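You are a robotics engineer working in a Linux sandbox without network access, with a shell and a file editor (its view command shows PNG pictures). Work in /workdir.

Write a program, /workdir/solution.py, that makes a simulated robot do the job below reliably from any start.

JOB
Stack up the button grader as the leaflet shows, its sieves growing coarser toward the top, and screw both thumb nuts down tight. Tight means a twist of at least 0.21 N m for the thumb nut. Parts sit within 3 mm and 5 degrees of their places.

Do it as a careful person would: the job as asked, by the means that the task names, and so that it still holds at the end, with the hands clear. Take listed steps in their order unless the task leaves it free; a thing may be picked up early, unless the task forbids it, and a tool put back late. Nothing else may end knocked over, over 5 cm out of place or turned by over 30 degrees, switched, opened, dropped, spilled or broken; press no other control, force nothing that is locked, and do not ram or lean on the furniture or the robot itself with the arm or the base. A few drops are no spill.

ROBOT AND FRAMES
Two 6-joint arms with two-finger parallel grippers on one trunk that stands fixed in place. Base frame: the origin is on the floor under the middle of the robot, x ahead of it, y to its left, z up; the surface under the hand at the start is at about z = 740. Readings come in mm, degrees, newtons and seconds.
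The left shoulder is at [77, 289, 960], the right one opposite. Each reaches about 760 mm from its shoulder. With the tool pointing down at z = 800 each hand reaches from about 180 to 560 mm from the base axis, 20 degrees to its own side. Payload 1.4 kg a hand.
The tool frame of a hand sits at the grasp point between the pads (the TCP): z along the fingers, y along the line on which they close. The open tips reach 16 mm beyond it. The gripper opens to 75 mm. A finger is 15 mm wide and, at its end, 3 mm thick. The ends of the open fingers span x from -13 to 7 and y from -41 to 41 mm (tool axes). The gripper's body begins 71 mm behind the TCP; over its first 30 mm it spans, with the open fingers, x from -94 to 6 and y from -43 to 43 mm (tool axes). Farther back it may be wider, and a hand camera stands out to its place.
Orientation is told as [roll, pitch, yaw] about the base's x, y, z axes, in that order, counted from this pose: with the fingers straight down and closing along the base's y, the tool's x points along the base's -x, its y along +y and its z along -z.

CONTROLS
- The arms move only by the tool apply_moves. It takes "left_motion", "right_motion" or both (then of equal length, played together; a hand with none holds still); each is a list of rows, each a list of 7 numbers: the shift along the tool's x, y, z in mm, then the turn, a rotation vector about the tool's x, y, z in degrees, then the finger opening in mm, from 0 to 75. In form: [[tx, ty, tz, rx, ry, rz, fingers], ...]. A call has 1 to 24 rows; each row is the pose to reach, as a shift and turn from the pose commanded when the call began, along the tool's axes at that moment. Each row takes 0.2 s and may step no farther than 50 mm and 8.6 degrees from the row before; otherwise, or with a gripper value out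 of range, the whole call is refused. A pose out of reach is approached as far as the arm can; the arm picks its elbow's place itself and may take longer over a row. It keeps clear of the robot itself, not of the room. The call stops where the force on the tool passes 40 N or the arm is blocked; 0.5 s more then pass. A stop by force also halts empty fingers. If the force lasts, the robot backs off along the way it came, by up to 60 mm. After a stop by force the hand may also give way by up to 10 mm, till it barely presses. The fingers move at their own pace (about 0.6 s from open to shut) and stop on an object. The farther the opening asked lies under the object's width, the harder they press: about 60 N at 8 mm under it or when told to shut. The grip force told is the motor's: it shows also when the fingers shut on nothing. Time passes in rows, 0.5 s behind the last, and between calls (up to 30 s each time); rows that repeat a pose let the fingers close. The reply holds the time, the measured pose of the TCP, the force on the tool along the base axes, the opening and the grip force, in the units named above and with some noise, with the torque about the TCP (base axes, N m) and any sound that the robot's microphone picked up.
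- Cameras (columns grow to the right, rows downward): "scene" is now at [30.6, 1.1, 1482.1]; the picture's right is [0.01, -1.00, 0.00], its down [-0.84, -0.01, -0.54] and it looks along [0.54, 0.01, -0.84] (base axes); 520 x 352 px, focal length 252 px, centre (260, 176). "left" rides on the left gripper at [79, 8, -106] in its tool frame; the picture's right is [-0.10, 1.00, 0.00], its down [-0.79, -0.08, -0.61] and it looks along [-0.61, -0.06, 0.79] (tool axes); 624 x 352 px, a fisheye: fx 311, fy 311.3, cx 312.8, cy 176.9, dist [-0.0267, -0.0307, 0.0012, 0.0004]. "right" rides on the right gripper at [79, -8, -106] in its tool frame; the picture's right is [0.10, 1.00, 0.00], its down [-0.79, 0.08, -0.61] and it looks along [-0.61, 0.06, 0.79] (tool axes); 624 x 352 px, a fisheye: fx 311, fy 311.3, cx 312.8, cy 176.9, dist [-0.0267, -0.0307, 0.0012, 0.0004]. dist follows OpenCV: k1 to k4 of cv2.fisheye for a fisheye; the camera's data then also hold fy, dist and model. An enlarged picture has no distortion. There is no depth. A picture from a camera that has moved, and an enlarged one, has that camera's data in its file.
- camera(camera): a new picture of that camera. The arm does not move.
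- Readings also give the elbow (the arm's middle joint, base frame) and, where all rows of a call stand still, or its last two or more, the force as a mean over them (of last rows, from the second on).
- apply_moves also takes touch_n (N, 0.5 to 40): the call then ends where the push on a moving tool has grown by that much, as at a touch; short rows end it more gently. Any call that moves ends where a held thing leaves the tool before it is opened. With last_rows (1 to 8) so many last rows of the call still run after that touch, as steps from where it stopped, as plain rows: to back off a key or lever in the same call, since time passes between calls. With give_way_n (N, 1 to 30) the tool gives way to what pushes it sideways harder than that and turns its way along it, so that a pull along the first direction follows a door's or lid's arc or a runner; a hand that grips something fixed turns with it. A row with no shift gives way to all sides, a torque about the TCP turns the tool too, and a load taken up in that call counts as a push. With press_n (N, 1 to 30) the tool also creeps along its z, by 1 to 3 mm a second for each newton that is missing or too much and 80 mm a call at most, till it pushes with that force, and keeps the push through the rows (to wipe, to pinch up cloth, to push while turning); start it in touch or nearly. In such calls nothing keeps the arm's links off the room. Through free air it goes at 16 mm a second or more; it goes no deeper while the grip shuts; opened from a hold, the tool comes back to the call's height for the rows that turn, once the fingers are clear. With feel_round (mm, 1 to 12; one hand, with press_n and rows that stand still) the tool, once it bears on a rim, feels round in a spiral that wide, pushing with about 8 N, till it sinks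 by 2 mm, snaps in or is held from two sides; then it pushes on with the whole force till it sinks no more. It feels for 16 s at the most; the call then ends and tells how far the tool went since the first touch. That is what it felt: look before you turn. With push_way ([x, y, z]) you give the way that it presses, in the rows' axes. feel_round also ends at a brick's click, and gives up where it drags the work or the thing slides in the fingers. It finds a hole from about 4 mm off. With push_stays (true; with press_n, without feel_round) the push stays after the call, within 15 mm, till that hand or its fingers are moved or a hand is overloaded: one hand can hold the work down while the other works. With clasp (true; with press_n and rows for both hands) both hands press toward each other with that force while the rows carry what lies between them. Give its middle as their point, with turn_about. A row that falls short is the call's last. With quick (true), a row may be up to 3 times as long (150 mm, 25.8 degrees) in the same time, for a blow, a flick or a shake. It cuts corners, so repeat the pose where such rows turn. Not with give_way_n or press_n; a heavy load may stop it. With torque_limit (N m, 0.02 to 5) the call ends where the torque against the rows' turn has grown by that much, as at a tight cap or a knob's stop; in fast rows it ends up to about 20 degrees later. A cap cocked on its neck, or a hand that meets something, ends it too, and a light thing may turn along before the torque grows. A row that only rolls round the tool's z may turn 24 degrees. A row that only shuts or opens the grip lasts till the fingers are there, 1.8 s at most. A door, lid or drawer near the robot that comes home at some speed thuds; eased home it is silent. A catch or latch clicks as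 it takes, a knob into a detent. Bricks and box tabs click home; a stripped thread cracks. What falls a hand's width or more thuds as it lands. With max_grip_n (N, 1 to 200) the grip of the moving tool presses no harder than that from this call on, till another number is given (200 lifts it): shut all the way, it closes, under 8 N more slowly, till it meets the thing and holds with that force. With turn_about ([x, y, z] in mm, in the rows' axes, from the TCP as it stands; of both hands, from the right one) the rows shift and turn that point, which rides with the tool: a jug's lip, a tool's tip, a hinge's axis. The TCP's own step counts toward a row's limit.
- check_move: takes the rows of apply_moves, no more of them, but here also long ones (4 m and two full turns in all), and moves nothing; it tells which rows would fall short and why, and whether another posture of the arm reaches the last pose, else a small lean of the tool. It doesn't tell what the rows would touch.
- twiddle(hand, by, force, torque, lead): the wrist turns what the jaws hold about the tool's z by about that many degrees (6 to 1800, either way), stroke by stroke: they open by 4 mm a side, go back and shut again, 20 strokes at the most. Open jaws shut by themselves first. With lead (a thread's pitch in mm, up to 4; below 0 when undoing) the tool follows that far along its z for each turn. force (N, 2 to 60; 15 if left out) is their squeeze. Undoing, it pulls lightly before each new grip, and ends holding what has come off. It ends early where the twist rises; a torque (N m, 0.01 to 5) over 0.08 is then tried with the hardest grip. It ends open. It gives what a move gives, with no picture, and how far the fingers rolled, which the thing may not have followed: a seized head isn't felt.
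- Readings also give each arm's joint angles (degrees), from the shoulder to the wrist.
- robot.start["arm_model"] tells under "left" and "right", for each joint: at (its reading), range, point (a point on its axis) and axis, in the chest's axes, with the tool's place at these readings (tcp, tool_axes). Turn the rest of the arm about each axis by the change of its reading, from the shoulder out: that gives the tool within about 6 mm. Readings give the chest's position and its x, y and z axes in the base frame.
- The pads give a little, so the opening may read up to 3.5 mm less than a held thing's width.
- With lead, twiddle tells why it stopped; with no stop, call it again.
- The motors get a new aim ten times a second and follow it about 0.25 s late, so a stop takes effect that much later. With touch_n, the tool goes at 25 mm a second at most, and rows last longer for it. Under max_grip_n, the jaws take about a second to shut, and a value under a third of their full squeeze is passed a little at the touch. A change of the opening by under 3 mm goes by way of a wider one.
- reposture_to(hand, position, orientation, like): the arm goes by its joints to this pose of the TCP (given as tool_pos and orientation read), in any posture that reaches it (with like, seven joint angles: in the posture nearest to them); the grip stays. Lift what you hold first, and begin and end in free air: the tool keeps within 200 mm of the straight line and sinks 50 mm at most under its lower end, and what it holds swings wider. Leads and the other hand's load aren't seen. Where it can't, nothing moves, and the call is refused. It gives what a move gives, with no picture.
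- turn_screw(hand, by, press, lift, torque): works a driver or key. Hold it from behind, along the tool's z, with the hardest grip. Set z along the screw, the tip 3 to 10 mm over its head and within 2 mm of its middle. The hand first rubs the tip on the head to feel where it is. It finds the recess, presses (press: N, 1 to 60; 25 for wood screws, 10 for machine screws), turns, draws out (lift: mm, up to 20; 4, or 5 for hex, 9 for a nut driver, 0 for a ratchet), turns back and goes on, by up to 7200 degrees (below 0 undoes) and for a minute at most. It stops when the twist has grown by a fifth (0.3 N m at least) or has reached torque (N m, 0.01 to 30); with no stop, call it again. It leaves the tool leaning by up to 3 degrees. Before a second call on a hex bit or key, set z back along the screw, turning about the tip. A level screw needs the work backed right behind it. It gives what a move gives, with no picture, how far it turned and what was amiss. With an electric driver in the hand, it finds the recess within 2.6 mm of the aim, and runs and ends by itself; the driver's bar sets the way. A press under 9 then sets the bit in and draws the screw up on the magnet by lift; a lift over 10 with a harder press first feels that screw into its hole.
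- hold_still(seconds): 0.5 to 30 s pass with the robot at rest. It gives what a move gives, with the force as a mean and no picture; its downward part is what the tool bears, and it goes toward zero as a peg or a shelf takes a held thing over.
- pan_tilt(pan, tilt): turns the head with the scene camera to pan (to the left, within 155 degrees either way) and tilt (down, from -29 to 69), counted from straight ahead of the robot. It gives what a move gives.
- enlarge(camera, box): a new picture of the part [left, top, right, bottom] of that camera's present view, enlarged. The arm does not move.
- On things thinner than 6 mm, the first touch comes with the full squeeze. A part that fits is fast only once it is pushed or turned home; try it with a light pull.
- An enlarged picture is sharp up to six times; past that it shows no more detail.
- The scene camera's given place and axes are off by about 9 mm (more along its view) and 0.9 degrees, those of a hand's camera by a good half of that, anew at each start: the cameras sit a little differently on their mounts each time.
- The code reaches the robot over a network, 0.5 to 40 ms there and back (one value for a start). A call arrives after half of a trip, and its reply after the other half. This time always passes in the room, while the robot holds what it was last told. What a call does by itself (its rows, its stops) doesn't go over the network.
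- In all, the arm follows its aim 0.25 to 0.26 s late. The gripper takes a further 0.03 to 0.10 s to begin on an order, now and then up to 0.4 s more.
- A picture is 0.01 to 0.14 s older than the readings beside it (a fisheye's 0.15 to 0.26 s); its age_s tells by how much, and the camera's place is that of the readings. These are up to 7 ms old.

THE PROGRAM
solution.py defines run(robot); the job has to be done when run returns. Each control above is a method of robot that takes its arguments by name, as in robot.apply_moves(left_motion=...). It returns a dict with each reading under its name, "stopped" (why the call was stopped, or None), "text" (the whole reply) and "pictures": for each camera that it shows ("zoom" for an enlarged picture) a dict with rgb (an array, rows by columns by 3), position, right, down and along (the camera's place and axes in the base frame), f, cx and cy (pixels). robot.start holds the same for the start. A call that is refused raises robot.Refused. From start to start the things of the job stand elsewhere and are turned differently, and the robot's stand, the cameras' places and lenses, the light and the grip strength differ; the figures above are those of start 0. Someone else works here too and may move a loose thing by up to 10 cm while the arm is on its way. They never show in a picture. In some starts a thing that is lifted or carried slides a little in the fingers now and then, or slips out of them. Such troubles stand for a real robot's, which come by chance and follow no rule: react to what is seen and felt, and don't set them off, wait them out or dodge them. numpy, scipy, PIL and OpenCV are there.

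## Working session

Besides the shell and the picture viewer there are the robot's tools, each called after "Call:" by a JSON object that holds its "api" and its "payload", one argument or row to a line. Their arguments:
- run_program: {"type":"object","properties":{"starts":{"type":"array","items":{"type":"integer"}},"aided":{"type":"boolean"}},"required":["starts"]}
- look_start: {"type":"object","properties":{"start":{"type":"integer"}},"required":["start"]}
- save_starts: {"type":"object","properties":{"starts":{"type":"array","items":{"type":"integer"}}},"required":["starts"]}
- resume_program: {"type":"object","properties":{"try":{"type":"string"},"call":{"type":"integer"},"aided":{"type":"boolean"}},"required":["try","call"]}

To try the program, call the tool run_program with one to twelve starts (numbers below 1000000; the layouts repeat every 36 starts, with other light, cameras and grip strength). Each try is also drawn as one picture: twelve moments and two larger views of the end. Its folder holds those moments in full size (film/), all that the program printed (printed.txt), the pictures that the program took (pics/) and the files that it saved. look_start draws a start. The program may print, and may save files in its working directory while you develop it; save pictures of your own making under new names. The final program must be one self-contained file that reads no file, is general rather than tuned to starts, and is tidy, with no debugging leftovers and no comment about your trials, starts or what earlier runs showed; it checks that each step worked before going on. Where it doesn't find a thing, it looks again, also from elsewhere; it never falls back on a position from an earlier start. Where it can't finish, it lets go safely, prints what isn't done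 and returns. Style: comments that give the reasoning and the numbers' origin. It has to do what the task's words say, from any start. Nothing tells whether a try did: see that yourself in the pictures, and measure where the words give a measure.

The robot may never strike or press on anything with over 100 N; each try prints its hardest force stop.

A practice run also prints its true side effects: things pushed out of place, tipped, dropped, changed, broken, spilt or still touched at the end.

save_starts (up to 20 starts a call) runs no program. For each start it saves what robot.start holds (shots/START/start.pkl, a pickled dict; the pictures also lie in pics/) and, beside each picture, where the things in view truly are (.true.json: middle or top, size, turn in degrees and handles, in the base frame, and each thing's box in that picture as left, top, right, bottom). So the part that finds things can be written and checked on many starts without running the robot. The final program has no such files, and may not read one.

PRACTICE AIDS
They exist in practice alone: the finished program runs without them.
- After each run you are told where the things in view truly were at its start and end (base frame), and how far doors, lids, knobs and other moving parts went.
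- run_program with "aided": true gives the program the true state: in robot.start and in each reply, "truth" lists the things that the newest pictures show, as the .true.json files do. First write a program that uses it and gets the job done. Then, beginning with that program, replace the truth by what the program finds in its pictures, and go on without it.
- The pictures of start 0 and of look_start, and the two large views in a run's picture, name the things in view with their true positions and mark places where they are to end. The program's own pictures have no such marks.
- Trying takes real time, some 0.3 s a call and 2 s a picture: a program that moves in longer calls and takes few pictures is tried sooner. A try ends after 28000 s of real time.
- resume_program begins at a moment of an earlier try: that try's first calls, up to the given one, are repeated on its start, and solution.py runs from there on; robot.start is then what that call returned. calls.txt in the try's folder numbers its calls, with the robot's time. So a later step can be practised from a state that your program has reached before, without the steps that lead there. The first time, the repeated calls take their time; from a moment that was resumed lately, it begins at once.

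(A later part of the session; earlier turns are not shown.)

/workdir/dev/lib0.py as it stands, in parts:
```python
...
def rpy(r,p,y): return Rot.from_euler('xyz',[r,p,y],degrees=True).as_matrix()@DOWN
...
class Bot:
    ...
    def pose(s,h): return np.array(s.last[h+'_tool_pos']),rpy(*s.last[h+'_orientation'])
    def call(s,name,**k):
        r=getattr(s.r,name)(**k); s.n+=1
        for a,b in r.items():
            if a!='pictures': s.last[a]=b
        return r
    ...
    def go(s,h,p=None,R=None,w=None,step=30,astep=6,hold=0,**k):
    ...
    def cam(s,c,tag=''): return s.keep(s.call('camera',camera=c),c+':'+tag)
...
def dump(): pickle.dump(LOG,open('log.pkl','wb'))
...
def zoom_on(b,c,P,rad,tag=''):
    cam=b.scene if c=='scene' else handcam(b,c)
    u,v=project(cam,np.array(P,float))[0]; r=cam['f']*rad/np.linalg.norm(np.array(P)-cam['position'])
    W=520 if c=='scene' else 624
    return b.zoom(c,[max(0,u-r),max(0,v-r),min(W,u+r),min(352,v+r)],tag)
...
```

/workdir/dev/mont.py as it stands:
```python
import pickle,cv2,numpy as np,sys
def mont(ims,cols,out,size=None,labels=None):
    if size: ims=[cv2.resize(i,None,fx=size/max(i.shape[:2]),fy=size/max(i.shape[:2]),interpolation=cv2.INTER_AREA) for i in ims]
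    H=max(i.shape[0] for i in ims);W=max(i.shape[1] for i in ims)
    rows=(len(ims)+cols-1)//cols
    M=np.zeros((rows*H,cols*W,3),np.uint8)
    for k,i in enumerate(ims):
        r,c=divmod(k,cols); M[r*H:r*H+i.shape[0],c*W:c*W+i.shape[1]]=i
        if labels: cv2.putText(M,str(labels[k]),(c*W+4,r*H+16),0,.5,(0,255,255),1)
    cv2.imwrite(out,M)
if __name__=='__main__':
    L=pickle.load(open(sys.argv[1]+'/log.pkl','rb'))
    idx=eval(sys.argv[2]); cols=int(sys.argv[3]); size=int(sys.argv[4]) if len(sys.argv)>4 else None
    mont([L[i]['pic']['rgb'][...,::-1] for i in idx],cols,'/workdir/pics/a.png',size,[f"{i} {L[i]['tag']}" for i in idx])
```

Call:
{"api": "run_program", "payload": {
  "starts": [0],
  "aided": true
}}

```text
start 0: the program ran to its end; ended at 79 s after 66 calls; force stops 0; side effects: none; picture: runs/005_start0/film.png
truly, at the start (base frame, mm): grader base middle [540.0, -43.0, 828.0], turned -92.0 degrees; catch pan middle [386.0, -253.0, 755.0], turned -108.0 degrees; pink sieve middle [660.0, 201.0, 755.0], turned -167.0 degrees; teal sieve middle [519.0, -233.0, 755.0], turned -93.0 degrees; orange sieve middle [380.0, 188.0, 755.0], turned -74.0 degrees; purple sieve middle [663.0, -231.0, 755.0], turned -104.0 degrees; grader lid middle [517.0, 128.0, 757.0], turned -101.0 degrees; clamp bar middle [435.0, -36.0, 746.0], turned -92.0 degrees; collar middle [346.0, -19.0, 745.0], turned -69.0 degrees; collar middle [386.0, 47.0, 745.0], turned -117.0 degrees; thumb nut middle [330.0, 65.0, 750.0], turned -8.0 degrees; thumb nut middle [360.0, -97.0, 750.0], turned 29.0 degrees; teal box left front ear middle [404.0, -371.0, 741.0], turned to -0.0 degrees (shut 90.0, open 0.0); teal box left side middle [493.0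, -371.0, 741.0], turned to 0.0 degrees (shut 90.0, open 0.0); blue t-shirt middle [449.0, 410.0, 762.0], its own corners (two of the hem, then the upper outer ends) [[423.0, 426.0, 741.0], [466.0, 378.0, 776.0], [463.0, 330.0, 773.0], [413.0, 511.0, 746.0]], the middle of its top edge [552.0, 348.0, 744.0], 25% lying open; teal box inner wall middle [355.0, -500.0, 741.0], turned to -0.0 degrees (shut 90.0, open 0.0)
truly, at the end (base frame, mm): grader base middle [538.0, -74.0, 828.0], turned -96.0 degrees; catch pan middle [386.0, -253.0, 755.0], turned -108.0 degrees; pink sieve middle [660.0, 201.0, 755.0], turned -167.0 degrees; teal sieve middle [519.0, -233.0, 755.0], turned -93.0 degrees; orange sieve middle [380.0, 188.0, 755.0], turned -74.0 degrees; purple sieve middle [663.0, -231.0, 755.0], turned -104.0 degrees; grader lid middle [517.0, 128.0, 757.0], turned -101.0 degrees; clamp bar middle [435.0, -36.0, 746.0], turned -92.0 degrees; collar middle [346.0, -19.0, 745.0], turned -69.0 degrees; collar middle [386.0, 47.0, 745.0], turned -117.0 degrees; thumb nut middle [330.0, 65.0, 750.0], turned -8.0 degrees; thumb nut middle [360.0, -97.0, 750.0], turned 29.0 degrees; teal box left front ear middle [404.0, -371.0, 741.0], turned to -0.0 degrees (shut 90.0, open 0.0); blue t-shirt middle [449.0, 410.0, 762.0], its own corners (two of the hem, then the upper outer ends) [[423.0, 426.0, 741.0], [466.0, 378.0, 776.0], [463.0, 330.0, 773.0], [413.0, 511.0, 746.0]], the middle of its top edge [552.0, 348.0, 744.0], 25% lying open; teal box left side middle [493.0, -371.0, 741.0], turned to 0.0 degrees (shut 90.0, open 0.0); teal box inner wall middle [355.0, -500.0, 741.0], turned to -0.0 degrees (shut 90.0, open 0.0)
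truly, parts that move: teal box left front ear turns from 90 (shut) to 0 (open) degrees: -0 at the start, -0 to -0 on the way, -0 at the end; teal box left side turns from 90 (shut) to 0 (open) degrees: 0 at the start, 0 to 0 on the way, 0 at the end; teal box inner wall turns from 90 (shut) to 0 (open) degrees: -0 at the start, -0 to -0 on the way, -0 at the end; teal box left back ear turns from 90 (shut) to 0 (open) degrees: 0 at the start, 0 to 0 on the way, 0 at the end; teal box left lid wing turns from 90 (shut) to 0 (open) degrees: 0 at the start, 0 to 0 on the way, 0 at the end
[51]  right p=[ 440.8 -111.5  895.4] rpy=[ -0.2 -43.7   0.1] err=[ 0.8 -0.5 -4.6] [-0.14  1.3  -0.04] F=[3.0, 1.7, 0.4] M=[0.01, 0.08, -0.01] w=75.0 g=0.1 q=[32.4, 13.3, 0.0, 117.2, 10.6, 111.8, 24.6]
[52]  right p=[ 534.4 -113.5  853. ] rpy=[ -0.6 -44.9  -0.1] err=[-3.6 -2.5  3. ] [-0.42  0.1  -0.52] F=[-3.8, -1.4, -0.4] M=[-0.03, 0.02, -0.1] w=75.0 g=0.0 q=[25.9, 32.8, 0.0, 100.5, 5.0, 108.5, 19.1]
[55]  right p=[ 536.1 -109.2  853.6] rpy=[  3.2 -44.5  -3.1] err=[-1.9  1.8  3.6] [ 2.29  0.44 -0.85] F=[-4.1, -3.0, 0.9] M=[0.73, -0.04, 0.02] w=7.4 g=59.9 q=[25.4, 32.9, 0.0, 100.2, 4.8, 106.6, 20.8]
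[56]  right p=[ 537.8 -114.2  854.2] rpy=[  5.4 -45.1  -1.6] err=[-0.2 26.8  4.2] [ 3.81 -0.15  2.22] F=[1.6, 6.3, 1.9] M=[-0.02, -0.05, -0.17] w=7.0 g=59.4 q=[23.8, 31.9, 0.0, 102.5, 1.7, 102.6, 18.1]
[{'name': 'grader base', 'centre': [541.0, -43.0, 828.0], 'size': [170.0, 115.0, 175.0], 'yaw': -91.0, 'tilt': 0, 'foot_top_z': [740.0, 915.0]}]
[58]  right p=[ 538.1 -124.7  855.7] rpy=[ 10.  -46.1  -0.1] err=[ 0.1 56.3  5.7] [ 7.   -1.1   7.04] F=[3.5, 12.4, 0.5] M=[-0.23, -0.05, -0.04] w=7.1 g=60.1 q=[20.6, 29.9, 0.0, 106.8, -3.3, 95.1, 14.3]
[{'name': 'grader base', 'centre': [539.0, -49.0, 832.0], 'size': [170.0, 115.0, 175.0], 'yaw': -90.0, 'tilt': 3, 'foot_top_z': [739.0, 924.0]}]
[60]  right p=[ 530.5 -144.7  856.6] rpy=[  5.4 -43.1   1.8] err=[ -7.5  36.3 -23.4] [3.85 1.96 5.55] F=[2.6, 7.1, -7.6] M=[-0.03, -0.12, 0.0] w=7.1 g=59.4 q=[19.4, 28.7, 0.0, 106.0, 2.4, 96.7, 12.8]
[{'name': 'grader base', 'centre': [538.0, -73.0, 828.0], 'size': [170.0, 115.0, 175.0], 'yaw': -95.0, 'tilt': 0, 'foot_top_z': [740.0, 915.0]}]
[62]  right p=[ 530.4 -144.8  854.5] rpy=[  5.5 -43.4   1.7] err=[-7.6 36.2  4.5] [3.92 1.66 5.53] F=[-0.1, 6.5, 5.0] M=[-0.29, 0.05, 0.05] w=7.1 g=60.3 q=[19.4, 28.8, 0.0, 106.6, 1.3, 96.7, 12.9]
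```

```bash
cd /workdir; cut -c1-230 runs/005_start0/out.txt | sed 's/cmd \[\( *[-0-9.]*\)[^]]*\]/cmd \1/; s/ q \[[^]]*\]//'
```

```text
s cmd 0. ik [-0.05 -1.21  1.43 -0.11  0.4  -0.35] dp [ 0.03 -0.09  0.26] F [-3.8, -3.2, -0.8] [-0.07, 0.05, 0.04]
hold cmd 0. ik [-0.05 -1.18  1.36 -0.07  0.4  -0.35] dp [-0.07 -0.19  0.16] F [-4.1, -2.3, -0.9] [-0.01, 0.05, 0.01]
hold cmd 0. ik [-0.04 -1.15  1.31 -0.05  0.4  -0.34] dp [-0.17 -0.29  0.16] F [-2.6, -2.9, 0.0] [-0.02, 0.04, 0.07]
hold cmd 0. ik [-0.02 -1.13  1.28 -0.04  0.4  -0.42] dp [-0.51  0.14  0.16] F [-3.3, -2.5, 0.3] [-0.03, 0.04, 0.01]
hold cmd 0. ik [ 0.02 -1.17  1.33 -0.13  0.45 -0.38] dp [-0.26  0.14 -0.07] F [-3.5, -2.3, -0.6] [-0.01, 0.03, 0.02]
ramp cmd 0.25 ik [ 0.1  -0.54  1.03  0.12  0.46 -0.1 ] dp [0.02 0.15 0.05] F [-7.0, -4.9, -2.1] [0.04, -0.08, -0.02]
ramp cmd 0.5 ik [ 0.33 -0.26  1.13  0.1   0.49  0.03] dp [ 0.34  0.19 -0.25] F [-4.5, -3.5, -1.3] [0.03, -0.04, 0.05]
ramp cmd 0.75 ik [ 0.58 -0.06  1.04  0.26  0.56  0.18] dp [-0.22  0.15  0.22] F [0.6, 0.4, 0.4] [-0.01, 0.05, 0.01]
ramp cmd 1. ik [ 0.75 -0.04  1.03  0.39  0.58  0.75] dp [ 0.02 -0.18 -0.31] F [0.2, -0.4, 1.1] [0.02, -0.02, 0.03]
ramp cmd 1.25 ik [1.06 0.39 1.18 0.58 0.71 0.85] dp [-0.17 -0.19  0.15] F [0.3, 0.4, 0.9] [0.05, 0.02, 0.02]
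ramp cmd 1.5 ik [1.42 0.6  1.41 0.88 0.96 1.1 ] dp [ 0.06 -0.44 -0.1 ] F [0.3, 0.0, 1.9] [0.1, 0.0, 0.04]
ramp cmd 1.75 ik [1.57 0.93 1.83 1.23 1.21 1.64] dp [ 0.25 -0.11 -0.05] F [-0.3, -1.5, 0.0] [0.07, -0.01, 0.01]
ramp cmd 2. ik [1.78 1.38 2.04 1.57 1.31 1.62] dp [-0.28  0.24 -0.27] F [-3.7, -2.5, -0.5] [0.01, -0.06, 0.05]
ramp cmd 1.75 ik [1.68 1.41 1.93 1.65 1.32 1.52] dp [-0.37  0.19  0.02] F [-1.7, -0.9, -0.6] [0.04, -0.02, 0.01]
ramp cmd 1.5 ik [1.61 1.35 2.02 1.54 1.36 1.56] dp [-0.02  0.32  0.45] F [-1.8, -1.5, -1.0] [0.02, 0.01, 0.01]
ramp cmd 1.25 ik [1.46 1.4  1.68 1.55 1.3  1.51] dp [ 0.12 -0.11  0.12] F [-3.3, -0.7, -1.4] [0.02, 0.03, -0.03]
ramp cmd 1. ik [1.24 1.39 1.36 1.47 1.21 1.41] dp [ 0.06 -0.01  0.42] F [-3.7, -2.4, -1.8] [-0.01, -0.02, -0.06]
ramp cmd 0.75 ik [0.94 1.31 1.12 1.01 1.09 1.32] dp [0.44 0.17 0.12] F [1.5, 1.1, -1.2] [-0.07, 0.01, -0.03]
ramp cmd 0.5 ik [0.82 1.38 0.92 0.91 1.13 0.9 ] dp [-0.1   0.08 -0.24] F [-3.1, -1.3, -2.0] [-0.05, -0.01, -0.04]
ramp cmd 0.25 ik [0.45 1.3  0.7  0.82 0.68 0.63] dp [ 0.02 -0.16 -0.2 ] F [0.1, -0.2, -1.3] [-0.05, -0.01, -0.03]
ramp cmd 0. ik [0.19 1.06 0.36 0.41 0.56 0.48] dp [-0.13 -0.31 -0.16] F [4.4, 1.5, -0.8] [-0.13, 0.03, -0.05]
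ramp cmd -0.25 ik [-0.    0.51  0.05 -0.09  0.42  0.2 ] dp [ 0.29 -0.21 -0.12] F [-1.1, 0.7, -1.0] [0.0, -0.05, -0.09]
ramp cmd -0.5 ik [-0.39  0.44 -0.4  -0.18 -0.04 -0.39] dp [-0.04  0.03 -0.15] F [5.3, 2.4, 0.2] [-0.08, 0.02, 0.03]
ramp cmd -0.75 ik [-0.49  0.31 -0.47 -0.21 -0.03 -0.49] dp [-0.4  -0.14  0.07] F [-0.2, 0.6, -2.3] [-0.06, 0.0, -0.05]
ramp cmd -1. ik [-0.93  0.15 -0.84 -0.36 -0.45 -0.63] dp [0.36 0.02 0.14] F [-0.4, -0.2, -1.1] [-0.05, -0.03, -0.02]
ramp cmd -1.25 ik [-1.08 -0.4  -0.83 -1.11 -0.77 -0.99] dp [-0.02  0.21 -0.13] F [-1.5, 0.0, -1.9] [-0.03, -0.01, -0.06]
ramp cmd -1.5 ik [-1.21 -0.54 -1.2  -1.11 -0.84 -0.93] dp [ 0.11 -0.55 -0.01] F [0.6, 0.6, -0.7] [-0.07, 0.01, -0.03]
ramp cmd -1.75 ik [-1.47 -0.95 -1.19 -1.38 -1.29 -1.39] dp [ 0.31  0.24 -0.28] F [5.8, 3.0, 0.1] [0.0, 0.11, -0.06]
ramp cmd -2. ik [-1.58 -1.   -1.48 -1.4  -1.33 -1.41] dp [-0.15  0.27  0.32] F [0.8, 0.3, -1.2] [-0.02, 0.03, -0.05]
ramp cmd -1.5 ik [-1.4  -0.97 -1.45 -1.37 -1.37 -1.32] dp [-0.2  -0.16  0.18] F [4.4, 3.1, 0.2] [-0.07, 0.05, 0.02]
ramp cmd -1. ik [-1.1  -1.03 -0.93 -1.16 -1.15 -1.12] dp [ 0.09 -0.36 -0.06] F [5.3, 3.1, 1.3] [-0.02, 0.05, 0.03]
ramp cmd -0.5 ik [-0.73 -0.97 -0.78 -1.02 -1.12 -1.04] dp [ 0.05 -0.34 -0.56] F [4.7, 2.1, 2.4] [0.01, 0.01, 0.06]
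ramp cmd 0. ik [-0.22 -0.67 -0.34 -0.54 -0.51 -0.42] dp [-0.18  0.27 -0.16] F [3.1, 3.1, 1.2] [0.05, 0.07, 0.07]
jump cmd 3. ik [2.77 2.17 2.61 2.34 2.75 2.39] dp [-0.23 -0.18 -0.13] F [0.5, -0.1, 1.7] [0.08, 0.07, 0.0]
hold cmd 3. ik [2.76 2.08 2.71 2.28 2.67 2.38] dp [-0.03 -0.28 -0.23] F [0.4, -0.2, 1.1] [0.1, 0.0, 0.03]
jump cmd 0. ik [0.15 0.75 1.03 0.49 0.54 0.53] dp [ 0.13 -0.25  0.04] F [-0.2, -0.2, -2.2] [-0.06, 0.0, -0.04]
hold cmd 0. ik [0.16 0.73 1.04 0.42 0.58 0.55] dp [ 0.19 -0.15 -0.04] F [0.0, 0.5, -1.0] [-0.06, 0.01, -0.03]
jump cmd -3. ik [-2.71 -2.24 -2.45 -2.53 -2.5  -2.51] dp [ 0.02 -0.11 -0.17] F [5.4, 2.9, 1.0] [-0.09, 0.05, -0.01]
hold cmd -3. ik [-2.73 -2.22 -2.47 -2.52 -2.5  -2.53] dp [ 0.05 -0.27 -0.22] F [1.9, 1.2, 0.1] [-0.1, 0.07, -0.04]
jump cmd 0. ik [-0.1  -0.7  -0.78 -0.21 -0.55 -0.41] dp [0.28 0.27 0.09] F [-0.7, 0.9, 0.9] [0.05, 0.0, 0.02]
hold cmd 0. ik [-0.08 -0.67 -0.81 -0.19 -0.55 -0.38] dp [0.14 0.32 0.13] F [0.0, -0.3, 1.4] [0.07, 0.0, 0.02]
jump cmd 10. ik [10.03  9.39  9.38  9.56  9.2   9.71] dp [0.06 0.06 0.02] F [2.0, 0.4, 0.7] [0.07, 0.01, 0.02]
hold cmd 10. ik [10.06  9.43  9.38  9.59  9.26  9.75] dp [ 0.22 -0.17 -0.33] F [1.5, -0.3, 0.3] [0.06, -0.03, 0.01]
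jump cmd 0. ik [0.24 0.91 0.58 0.52 0.68 0.63] dp [-0.09 -0.23 -0.37] F [-3.0, -1.0, -1.8] [-0.1, -0.06, -0.05]
hold cmd 0. ik [0.23 0.91 0.55 0.47 0.73 0.63] dp [-0.07  0.09  0.05] F [-0.1, 0.5, -1.1] [-0.06, 0.04, -0.02]
jump cmd -10. ik [-10.02  -8.77  -9.74  -9.2   -9.5   -9.58] dp [ 0.34 -0.22 -0.38] F [-0.4, 0.5, -1.6] [-0.07, 0.03, -0.07]
hold cmd -10. ik [-10.03  -8.84  -9.67  -9.29  -9.47  -9.6 ] dp [ 0.11 -0.17  0.14] F [0.7, 0.6, -0.8] [-0.06, 0.04, -0.11]
jump cmd 0. ik [-0.28 -0.85 -0.04 -0.43 -0.52 -0.38] dp [0.04 0.02 0.31] F [2.8, 0.5, 1.2] [0.05, 0.06, 0.08]
hold cmd 0. ik [-0.28 -0.86  0.02 -0.4  -0.57 -0.38] dp [-0.13  0.13 -0.44] F [0.5, -0.2, 0.7] [0.04, 0.03, 0.03]
```

```bash
cd /workdir/dev && cat > e4.py <<'EOF'
def run(robot):
    b=Bot(robot); b.scene=robot.start['pictures']['scene']
    try:
        b.call('reposture_to',hand='left',position=[230,470,990],orientation=[0,0,40]);b.call('reposture_to',hand='right',position=[230,-470,990],orientation=[0,0,-40])
        b.cmd={h:b.pose(h) for h in b.cmd}
        b.call('pan_tilt',pan=0,tilt=60); b.scene=b.cam('scene','full')
        zoom_on(b,'scene',[470,0,740],330,'table')
        T={}
        for t in b.last['truth']: T.setdefault(t['name'],[]).append(np.array(t['centre']))
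        zoom_on(b,'scene',T['grader base'][0]+[-60,0,-60],170,'base')
        P=T['grader base'][0]
        for h,s in (('left',1),('right',-1)):
            b.go(h,[P[0]-200,P[1]+s*130,960],rpy(0,-20,-s*25),hold=1)
            zoom_on(b,h,P+[-60,0,-70],230,'base')
            b.go(h,[230,s*470,990],rpy(0,0,s*40))
    finally: dump()
EOF
cat lib0.py e4.py > ../solution.py
```

```text
(no output)
```

Call:
{"api": "run_program", "payload": {
  "starts": [3,6,9],
  "aided": true
}}

```text
start 3: the program ran to its end; ended at 17 s after 12 calls; force stops 0; side effects: none; picture: runs/006_start3/film.png
truly, at the start (base frame, mm): grader base middle [571.0, 11.0, 828.0], turned -16.0 degrees; catch pan middle [300.0, -247.0, 755.0], turned 33.0 degrees; pink sieve middle [614.0, 172.0, 755.0], turned -91.0 degrees; teal sieve middle [451.0, -236.0, 755.0], turned -163.0 degrees; orange sieve middle [329.0, 190.0, 755.0], turned 67.0 degrees; purple sieve middle [606.0, -148.0, 755.0], turned 94.0 degrees; grader lid middle [470.0, 173.0, 757.0], turned -86.0 degrees; clamp bar middle [380.0, -69.0, 746.0], turned -78.0 degrees; collar middle [281.0, -78.0, 745.0], turned -95.0 degrees; collar middle [507.0, -126.0, 745.0], turned -45.0 degrees; thumb nut middle [305.0, -3.0, 750.0], turned -132.0 degrees; thumb nut middle [351.0, 70.0, 750.0], turned 168.0 degrees; teal box left front ear middle [354.0, -371.0, 741.0], turned to -0.0 degrees (shut 90.0, open 0.0); teal box left side middle [443.0, -371.0, 741.0], turned to 0.0 degrees (shut 90.0, open 0.0); blue t-shirt middle [399.0, 411.0, 762.0], its own corners (two of the hem, then the upper outer ends) [[372.0, 426.0, 741.0], [416.0, 378.0, 776.0], [413.0, 330.0, 773.0], [363.0, 511.0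, 746.0]], the middle of its top edge [502.0, 348.0, 744.0], 25% lying open
truly, at the end (base frame, mm): grader base middle [571.0, 11.0, 828.0], turned -16.0 degrees; catch pan middle [300.0, -247.0, 755.0], turned 33.0 degrees; pink sieve middle [614.0, 172.0, 755.0], turned -91.0 degrees; teal sieve middle [451.0, -236.0, 755.0], turned -163.0 degrees; orange sieve middle [329.0, 190.0, 755.0], turned 67.0 degrees; purple sieve middle [606.0, -148.0, 755.0], turned 94.0 degrees; grader lid middle [470.0, 173.0, 757.0], turned -86.0 degrees; clamp bar middle [380.0, -69.0, 746.0], turned -78.0 degrees; collar middle [281.0, -78.0, 745.0], turned -95.0 degrees; collar middle [507.0, -126.0, 745.0], turned -45.0 degrees; thumb nut middle [305.0, -3.0, 750.0], turned -132.0 degrees; thumb nut middle [351.0, 70.0, 750.0], turned 168.0 degrees; teal box inner wall middle [305.0, -500.0, 741.0], turned to -0.0 degrees (shut 90.0, open 0.0); teal box wall top middle [331.0, -500.0, 741.0], turned to -0.0 degrees (shut 90.0, open 0.0); teal box front wall middle [357.0, -500.0, 741.0], turned to -0.0 degrees (shut 90.0, open 0.0); blue t-shirt middle [399.0, 411.0, 762.0], its own corners (two of the hem, then the upper outer ends) [[372.0, 426.0, 741.0], [416.0, 378.0, 776.0], [413.0, 330.0, 773.0], [363.0, 511.0, 746.0]], the middle of its top edge [502.0, 348.0, 744.0], 25% lying open
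truly, parts that move: teal box left front ear turns from 90 (shut) to 0 (open) degrees: -0 at the start, -0 to -0 on the way, -0 at the end; teal box left side turns from 90 (shut) to 0 (open) degrees: 0 at the start, 0 to 0 on the way, 0 at the end; teal box inner wall turns from 90 (shut) to 0 (open) degrees: -0 at the start, -0 to -0 on the way, -0 at the end; teal box wall top turns from 90 (shut) to 0 (open) degrees: -0 at the start, -0 to -0 on the way, -0 at the end; teal box front wall turns from 90 (shut) to 0 (open) degrees: -0 at the start, -0 to -0 on the way, -0 at the end; teal box left back ear turns from 90 (shut) to 0 (open) degrees: 0 at the start, 0 to 0 on the way, 0 at the end

start 6: the program ran to its end; ended at 18 s after 12 calls; force stops 0; side effects: none; picture: runs/006_start6/film.png
truly, at the start (base frame, mm): grader base middle [551.0, 104.0, 828.0], turned -94.0 degrees; catch pan middle [389.0, -118.0, 755.0], turned -89.0 degrees; pink sieve middle [678.0, 277.0, 755.0], turned -8.0 degrees; teal sieve middle [525.0, -72.0, 755.0], turned -92.0 degrees; orange sieve middle [389.0, 269.0, 755.0], turned -128.0 degrees; purple sieve middle [673.0, -113.0, 755.0], turned -140.0 degrees; grader lid middle [555.0, 281.0, 757.0], turned -92.0 degrees; clamp bar middle [427.0, 85.0, 746.0], turned -99.0 degrees; collar middle [503.0, -173.0, 745.0], turned 56.0 degrees; collar middle [359.0, 44.0, 745.0], turned -176.0 degrees; thumb nut middle [349.0, 138.0, 750.0], turned -89.0 degrees; thumb nut middle [670.0, 113.0, 750.0], turned 53.0 degrees; teal box left front ear middle [404.0, -271.0, 741.0], turned to -0.0 degrees (shut 90.0, open 0.0); teal box left side middle [493.0, -271.0, 741.0], turned to 0.0 degrees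 (shut 90.0, open 0.0); blue t-shirt middle [449.0, 510.0, 762.0], its own corners (two of the hem, then the upper outer ends) [[423.0, 526.0, 741.0], [466.0, 478.0, 776.0], [463.0, 430.0, 773.0], [413.0, 611.0, 746.0]], the middle of its top edge [552.0, 448.0, 744.0], 25% lying open; teal box inner wall middle [355.0, -400.0, 741.0], turned to -0.0 degrees (shut 90.0, open 0.0)
truly, at the end (base frame, mm): grader base middle [551.0, 104.0, 828.0], turned -94.0 degrees; catch pan middle [389.0, -118.0, 755.0], turned -89.0 degrees; pink sieve middle [678.0, 277.0, 755.0], turned -8.0 degrees; teal sieve middle [525.0, -72.0, 755.0], turned -92.0 degrees; orange sieve middle [389.0, 269.0, 755.0], turned -128.0 degrees; purple sieve middle [673.0, -113.0, 755.0], turned -140.0 degrees; grader lid middle [555.0, 281.0, 757.0], turned -92.0 degrees; clamp bar middle [427.0, 85.0, 746.0], turned -99.0 degrees; collar middle [503.0, -173.0, 745.0], turned 56.0 degrees; collar middle [359.0, 44.0, 745.0], turned -176.0 degrees; thumb nut middle [349.0, 138.0, 750.0], turned -89.0 degrees; thumb nut middle [670.0, 113.0, 750.0], turned 53.0 degrees; teal box inner wall middle [355.0, -400.0, 741.0], turned to -0.0 degrees (shut 90.0, open 0.0); teal box wall top middle [381.0, -400.0, 741.0], turned to -0.0 degrees (shut 90.0, open 0.0); teal box right front ear middle [404.0, -529.0, 741.0], turned to -0.0 degrees (shut 90.0, open 0.0); teal box front wall middle [406.0, -400.0, 741.0], turned to -0.0 degrees (shut 90.0, open 0.0)
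truly, parts that move: teal box left front ear turns from 90 (shut) to 0 (open) degrees: -0 at the start, -0 to -0 on the way, -0 at the end; teal box left side turns from 90 (shut) to 0 (open) degrees: 0 at the start, 0 to 0 on the way, 0 at the end; teal box inner wall turns from 90 (shut) to 0 (open) degrees: -0 at the start, -0 to -0 on the way, -0 at the end; teal box wall top turns from 90 (shut) to 0 (open) degrees: -0 at the start, -0 to -0 on the way, -0 at the end; teal box right front ear turns from 90 (shut) to 0 (open) degrees: -0 at the start, -0 to -0 on the way, -0 at the end; teal box front wall turns from 90 (shut) to 0 (open) degrees: -0 at the start, -0 to -0 on the way, -0 at the end; teal box left back ear turns from 90 (shut) to 0 (open) degrees: 0 at the start, 0 to 0 on the way, 0 at the end

start 9: the program ran to its end; ended at 19 s after 12 calls; force stops 0; side effects: none; picture: runs/006_start9/film.png
truly, at the start (base frame, mm): grader base middle [637.0, 93.0, 828.0], turned -179.0 degrees; catch pan middle [322.0, -164.0, 755.0], turned 11.0 degrees; pink sieve middle [666.0, 254.0, 755.0], turned -98.0 degrees; teal sieve middle [510.0, -149.0, 755.0], turned -89.0 degrees; orange sieve middle [373.0, 276.0, 755.0], turned -94.0 degrees; purple sieve middle [683.0, -162.0, 755.0], turned 93.0 degrees; grader lid middle [520.0, 239.0, 757.0], turned -81.0 degrees; clamp bar middle [468.0, 81.0, 746.0], turned -109.0 degrees; collar middle [461.0, -66.0, 745.0], turned -17.0 degrees; collar middle [370.0, -31.0, 745.0], turned 75.0 degrees; thumb nut middle [346.0, 152.0, 750.0], turned 7.0 degrees; thumb nut middle [315.0, 41.0, 750.0], turned -123.0 degrees; teal box left front ear middle [404.0, -271.0, 741.0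], turned to -0.0 degrees (shut 90.0, open 0.0); teal box left side middle [493.0, -271.0, 741.0], turned to 0.0 degrees (shut 90.0, open 0.0); teal box inner wall middle [355.0, -400.0, 741.0], turned to -0.0 degrees (shut 90.0, open 0.0); teal box left back ear middle [579.0, -271.0, 741.0], turned to 0.0 degrees (shut 90.0, open 0.0)
truly, at the end (base frame, mm): grader base middle [637.0, 93.0, 828.0], turned -179.0 degrees; catch pan middle [322.0, -164.0, 755.0], turned 11.0 degrees; pink sieve middle [666.0, 254.0, 755.0], turned -98.0 degrees; teal sieve middle [510.0, -149.0, 755.0], turned -89.0 degrees; orange sieve middle [373.0, 276.0, 755.0], turned -94.0 degrees; purple sieve middle [683.0, -162.0, 755.0], turned 93.0 degrees; grader lid middle [520.0, 239.0, 757.0], turned -81.0 degrees; clamp bar middle [468.0, 81.0, 746.0], turned -109.0 degrees; collar middle [461.0, -66.0, 745.0], turned -17.0 degrees; collar middle [370.0, -31.0, 745.0], turned 75.0 degrees; thumb nut middle [346.0, 152.0, 750.0], turned 7.0 degrees; thumb nut middle [315.0, 41.0, 750.0], turned -123.0 degrees; teal box inner wall middle [355.0, -400.0, 741.0], turned to -0.0 degrees (shut 90.0, open 0.0); teal box wall top middle [381.0, -400.0, 741.0], turned to -0.0 degrees (shut 90.0, open 0.0); teal box right front ear middle [404.0, -529.0, 741.0], turned to -0.0 degrees (shut 90.0, open 0.0); teal box front wall middle [406.0, -400.0, 741.0], turned to -0.0 degrees (shut 90.0, open 0.0)
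truly, parts that move: teal box left front ear turns from 90 (shut) to 0 (open) degrees: -0 at the start, -0 to -0 on the way, -0 at the end; teal box left side turns from 90 (shut) to 0 (open) degrees: 0 at the start, 0 to 0 on the way, 0 at the end; teal box inner wall turns from 90 (shut) to 0 (open) degrees: -0 at the start, -0 to -0 on the way, -0 at the end; teal box left back ear turns from 90 (shut) to 0 (open) degrees: 0 at the start, 0 to 0 on the way, 0 at the end; teal box wall top turns from 90 (shut) to 0 (open) degrees: -0 at the start, -0 to -0 on the way, -0 at the end; teal box right front ear turns from 90 (shut) to 0 (open) degrees: -0 at the start, -0 to -0 on the way, -0 at the end; teal box front wall turns from 90 (shut) to 0 (open) degrees: -0 at the start, -0 to -0 on the way, -0 at the end
```

```bash
cd /workdir
python3 -c "
import pickle,sys
sys.path.insert(0,'dev')
from mont import mont
ims=[]
for s in (3,6,9):
    L=pickle.load(open(f'runs/006_start{s}/log.pkl','rb'))
    ims+=[L[i]['pic']['rgb'][...,::-1] for i in (1,2,3,4)]
mont(ims,4,'pics/a.png',460)
"
```

```text
(no output)
```

View /workdir/pics/a.png

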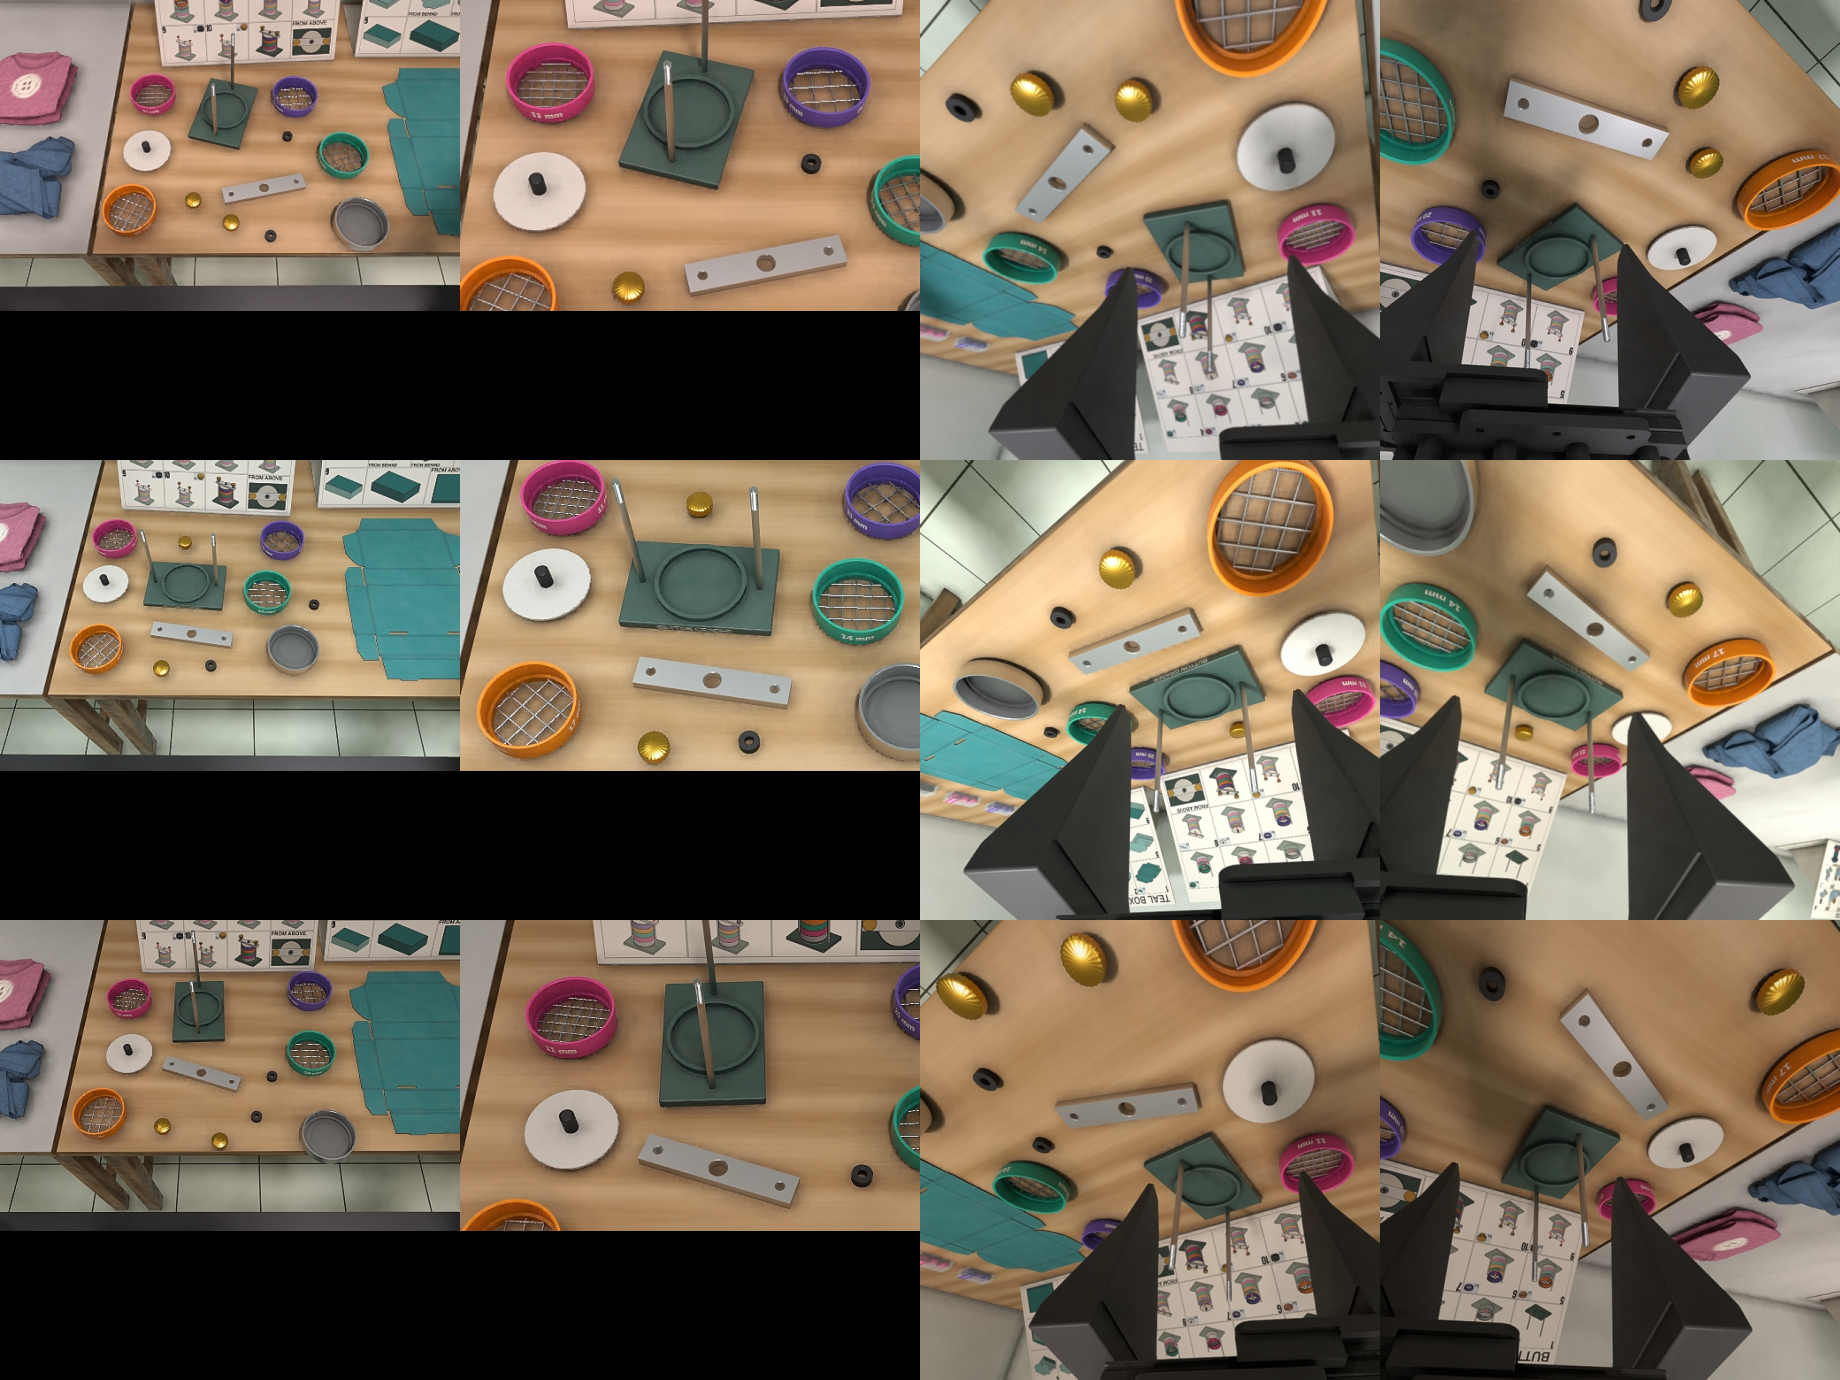

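```bash
cd /workdir/dev && cat > col0.py <<'EOF'
import pickle,json,cv2,numpy as np
np.set_printoptions(precision=2,suppress=True,linewidth=170)
def feat(rgb):
    l=np.log(rgb.astype(np.float32)+12); return np.stack([l[...,0]-l[...,1],l[...,2]-l[...,1],l.mean(-1)],-1)
def wood(F):
    w=np.array([.22,-.35]);P=F.reshape(-1,3)
    for r in (.2,.15,.1,.08,.06):
        m=(np.linalg.norm(P[:,:2]-w,axis=1)<r)&(P[:,2]>4.2); w=P[m,:2].mean(0)
    return np.r_[w,np.median(P[m,2])]
G={'pink sieve':(1,1,0),'teal sieve':(-1,0,0),'orange sieve':(.3,-1,0),'purple sieve':(0,1,0),'thumb nut':(0,-1,0),'collar':(0,0,-1),'grader lid':(0,.5,1),'clamp bar':(-.5,1,.3),'catch pan':(-.5,1,0),'grader base':(-1,.2,0)}
R={}
for s in range(20):
    st=pickle.load(open(f'../shots/{s}/start.pkl','rb'))
    for c in ('scene','left','right'):
        F=feat(st['pictures'][c]['rgb']);w=wood(F);R.setdefault(('wood',c=='scene'),[]).append(w)
        for t in json.load(open(f'../shots/{s}/pics/000_{c}.true.json'))['things']:
            if t['name'] in G and 'box' in t:
                a,b,cc,d=t['box'];P=F[b:d,a:cc].reshape(-1,3)-w
                if t['name']!='collar': P=P[P[:,2]>-.9]
                if len(P)<40: continue
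                k=P@G[t['name']];m=(k>np.percentile(k,75))&(k<np.percentile(k,92))
                R.setdefault((t['name'],c=='scene'),[]).append(np.median(P[m],0))
for k in sorted(R):
    a=np.array(R[k]);print(k,len(a),'med',np.median(a,0),'p10',np.percentile(a,10,axis=0),'p90',np.percentile(a,90,axis=0))
EOF
python3 col0.py
```

```text
('catch pan', False) 35 med [-0.21  0.25 -0.43] p10 [-0.22  0.23 -0.54] p90 [-0.2   0.27 -0.26]
('catch pan', True) 20 med [-0.21  0.25 -0.32] p10 [-0.22  0.23 -0.44] p90 [-0.19  0.28 -0.15]
('clamp bar', False) 40 med [-0.2   0.25  0.21] p10 [-0.21  0.24  0.11] p90 [-0.19  0.26  0.32]
('clamp bar', True) 20 med [-0.19  0.25  0.24] p10 [-0.2   0.23  0.18] p90 [-0.18  0.26  0.31]
('collar', False) 73 med [-0.11  0.2  -1.08] p10 [-0.13  0.15 -1.37] p90 [-0.08  0.23 -0.78]
('collar', True) 21 med [ 0.01  0.06 -0.95] p10 [-0.05 -0.08 -1.36] p90 [ 0.14  0.11 -0.88]
('grader base', False) 40 med [-0.38  0.2  -0.5 ] p10 [-0.41  0.2  -0.72] p90 [-0.25  0.21 -0.42]
('grader base', True) 20 med [-0.39  0.2  -0.45] p10 [-0.4   0.2  -0.54] p90 [-0.38  0.21 -0.38]
('grader lid', False) 40 med [-0.17  0.22  0.21] p10 [-0.18  0.21  0.04] p90 [-0.17  0.24  0.4 ]
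('grader lid', True) 19 med [-0.17  0.22  0.21] p10 [-0.18  0.21  0.1 ] p90 [-0.16  0.24  0.43]
('orange sieve', False) 38 med [ 0.31 -0.51 -0.52] p10 [ 0.25 -0.79 -0.67] p90 [ 0.38 -0.4  -0.29]
('orange sieve', True) 20 med [ 0.26 -0.28 -0.42] p10 [ 0.21 -0.37 -0.52] p90 [ 0.3  -0.19 -0.35]
('pink sieve', False) 37 med [ 0.8   0.76 -0.5 ] p10 [ 0.41  0.46 -0.62] p90 [ 0.86  0.83 -0.38]
('pink sieve', True) 12 med [ 0.74  0.71 -0.49] p10 [ 0.31  0.43 -0.6 ] p90 [ 0.8   0.78 -0.27]
('purple sieve', False) 35 med [ 0.03  0.92 -0.54] p10 [-0.02  0.61 -0.66] p90 [ 0.03  0.94 -0.36]
('purple sieve', True) 16 med [ 0.02  0.86 -0.57] p10 [-0.01  0.67 -0.69] p90 [ 0.04  0.95 -0.44]
('teal sieve', False) 40 med [-0.97  0.09 -0.67] p10 [-1.13  0.07 -0.75] p90 [-0.8   0.1  -0.55]
('teal sieve', True) 18 med [-0.49  0.12 -0.58] p10 [-0.72  0.09 -0.62] p90 [-0.28  0.16 -0.37]
('thumb nut', False) 77 med [ 0.04 -0.71 -0.51] p10 [ 0.03 -0.73 -0.6 ] p90 [ 0.05 -0.69 -0.43]
('thumb nut', True) 40 med [ 0.06 -0.72 -0.56] p10 [ 0.05 -0.8  -0.65] p90 [ 0.08 -0.68 -0.47]
('wood', False) 40 med [ 0.2  -0.28  4.93] p10 [ 0.16 -0.32  4.72] p90 [ 0.24 -0.24  5.08]
('wood', True) 20 med [ 0.2  -0.28  4.91] p10 [ 0.16 -0.31  4.75] p90 [ 0.24 -0.24  5.01]
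```

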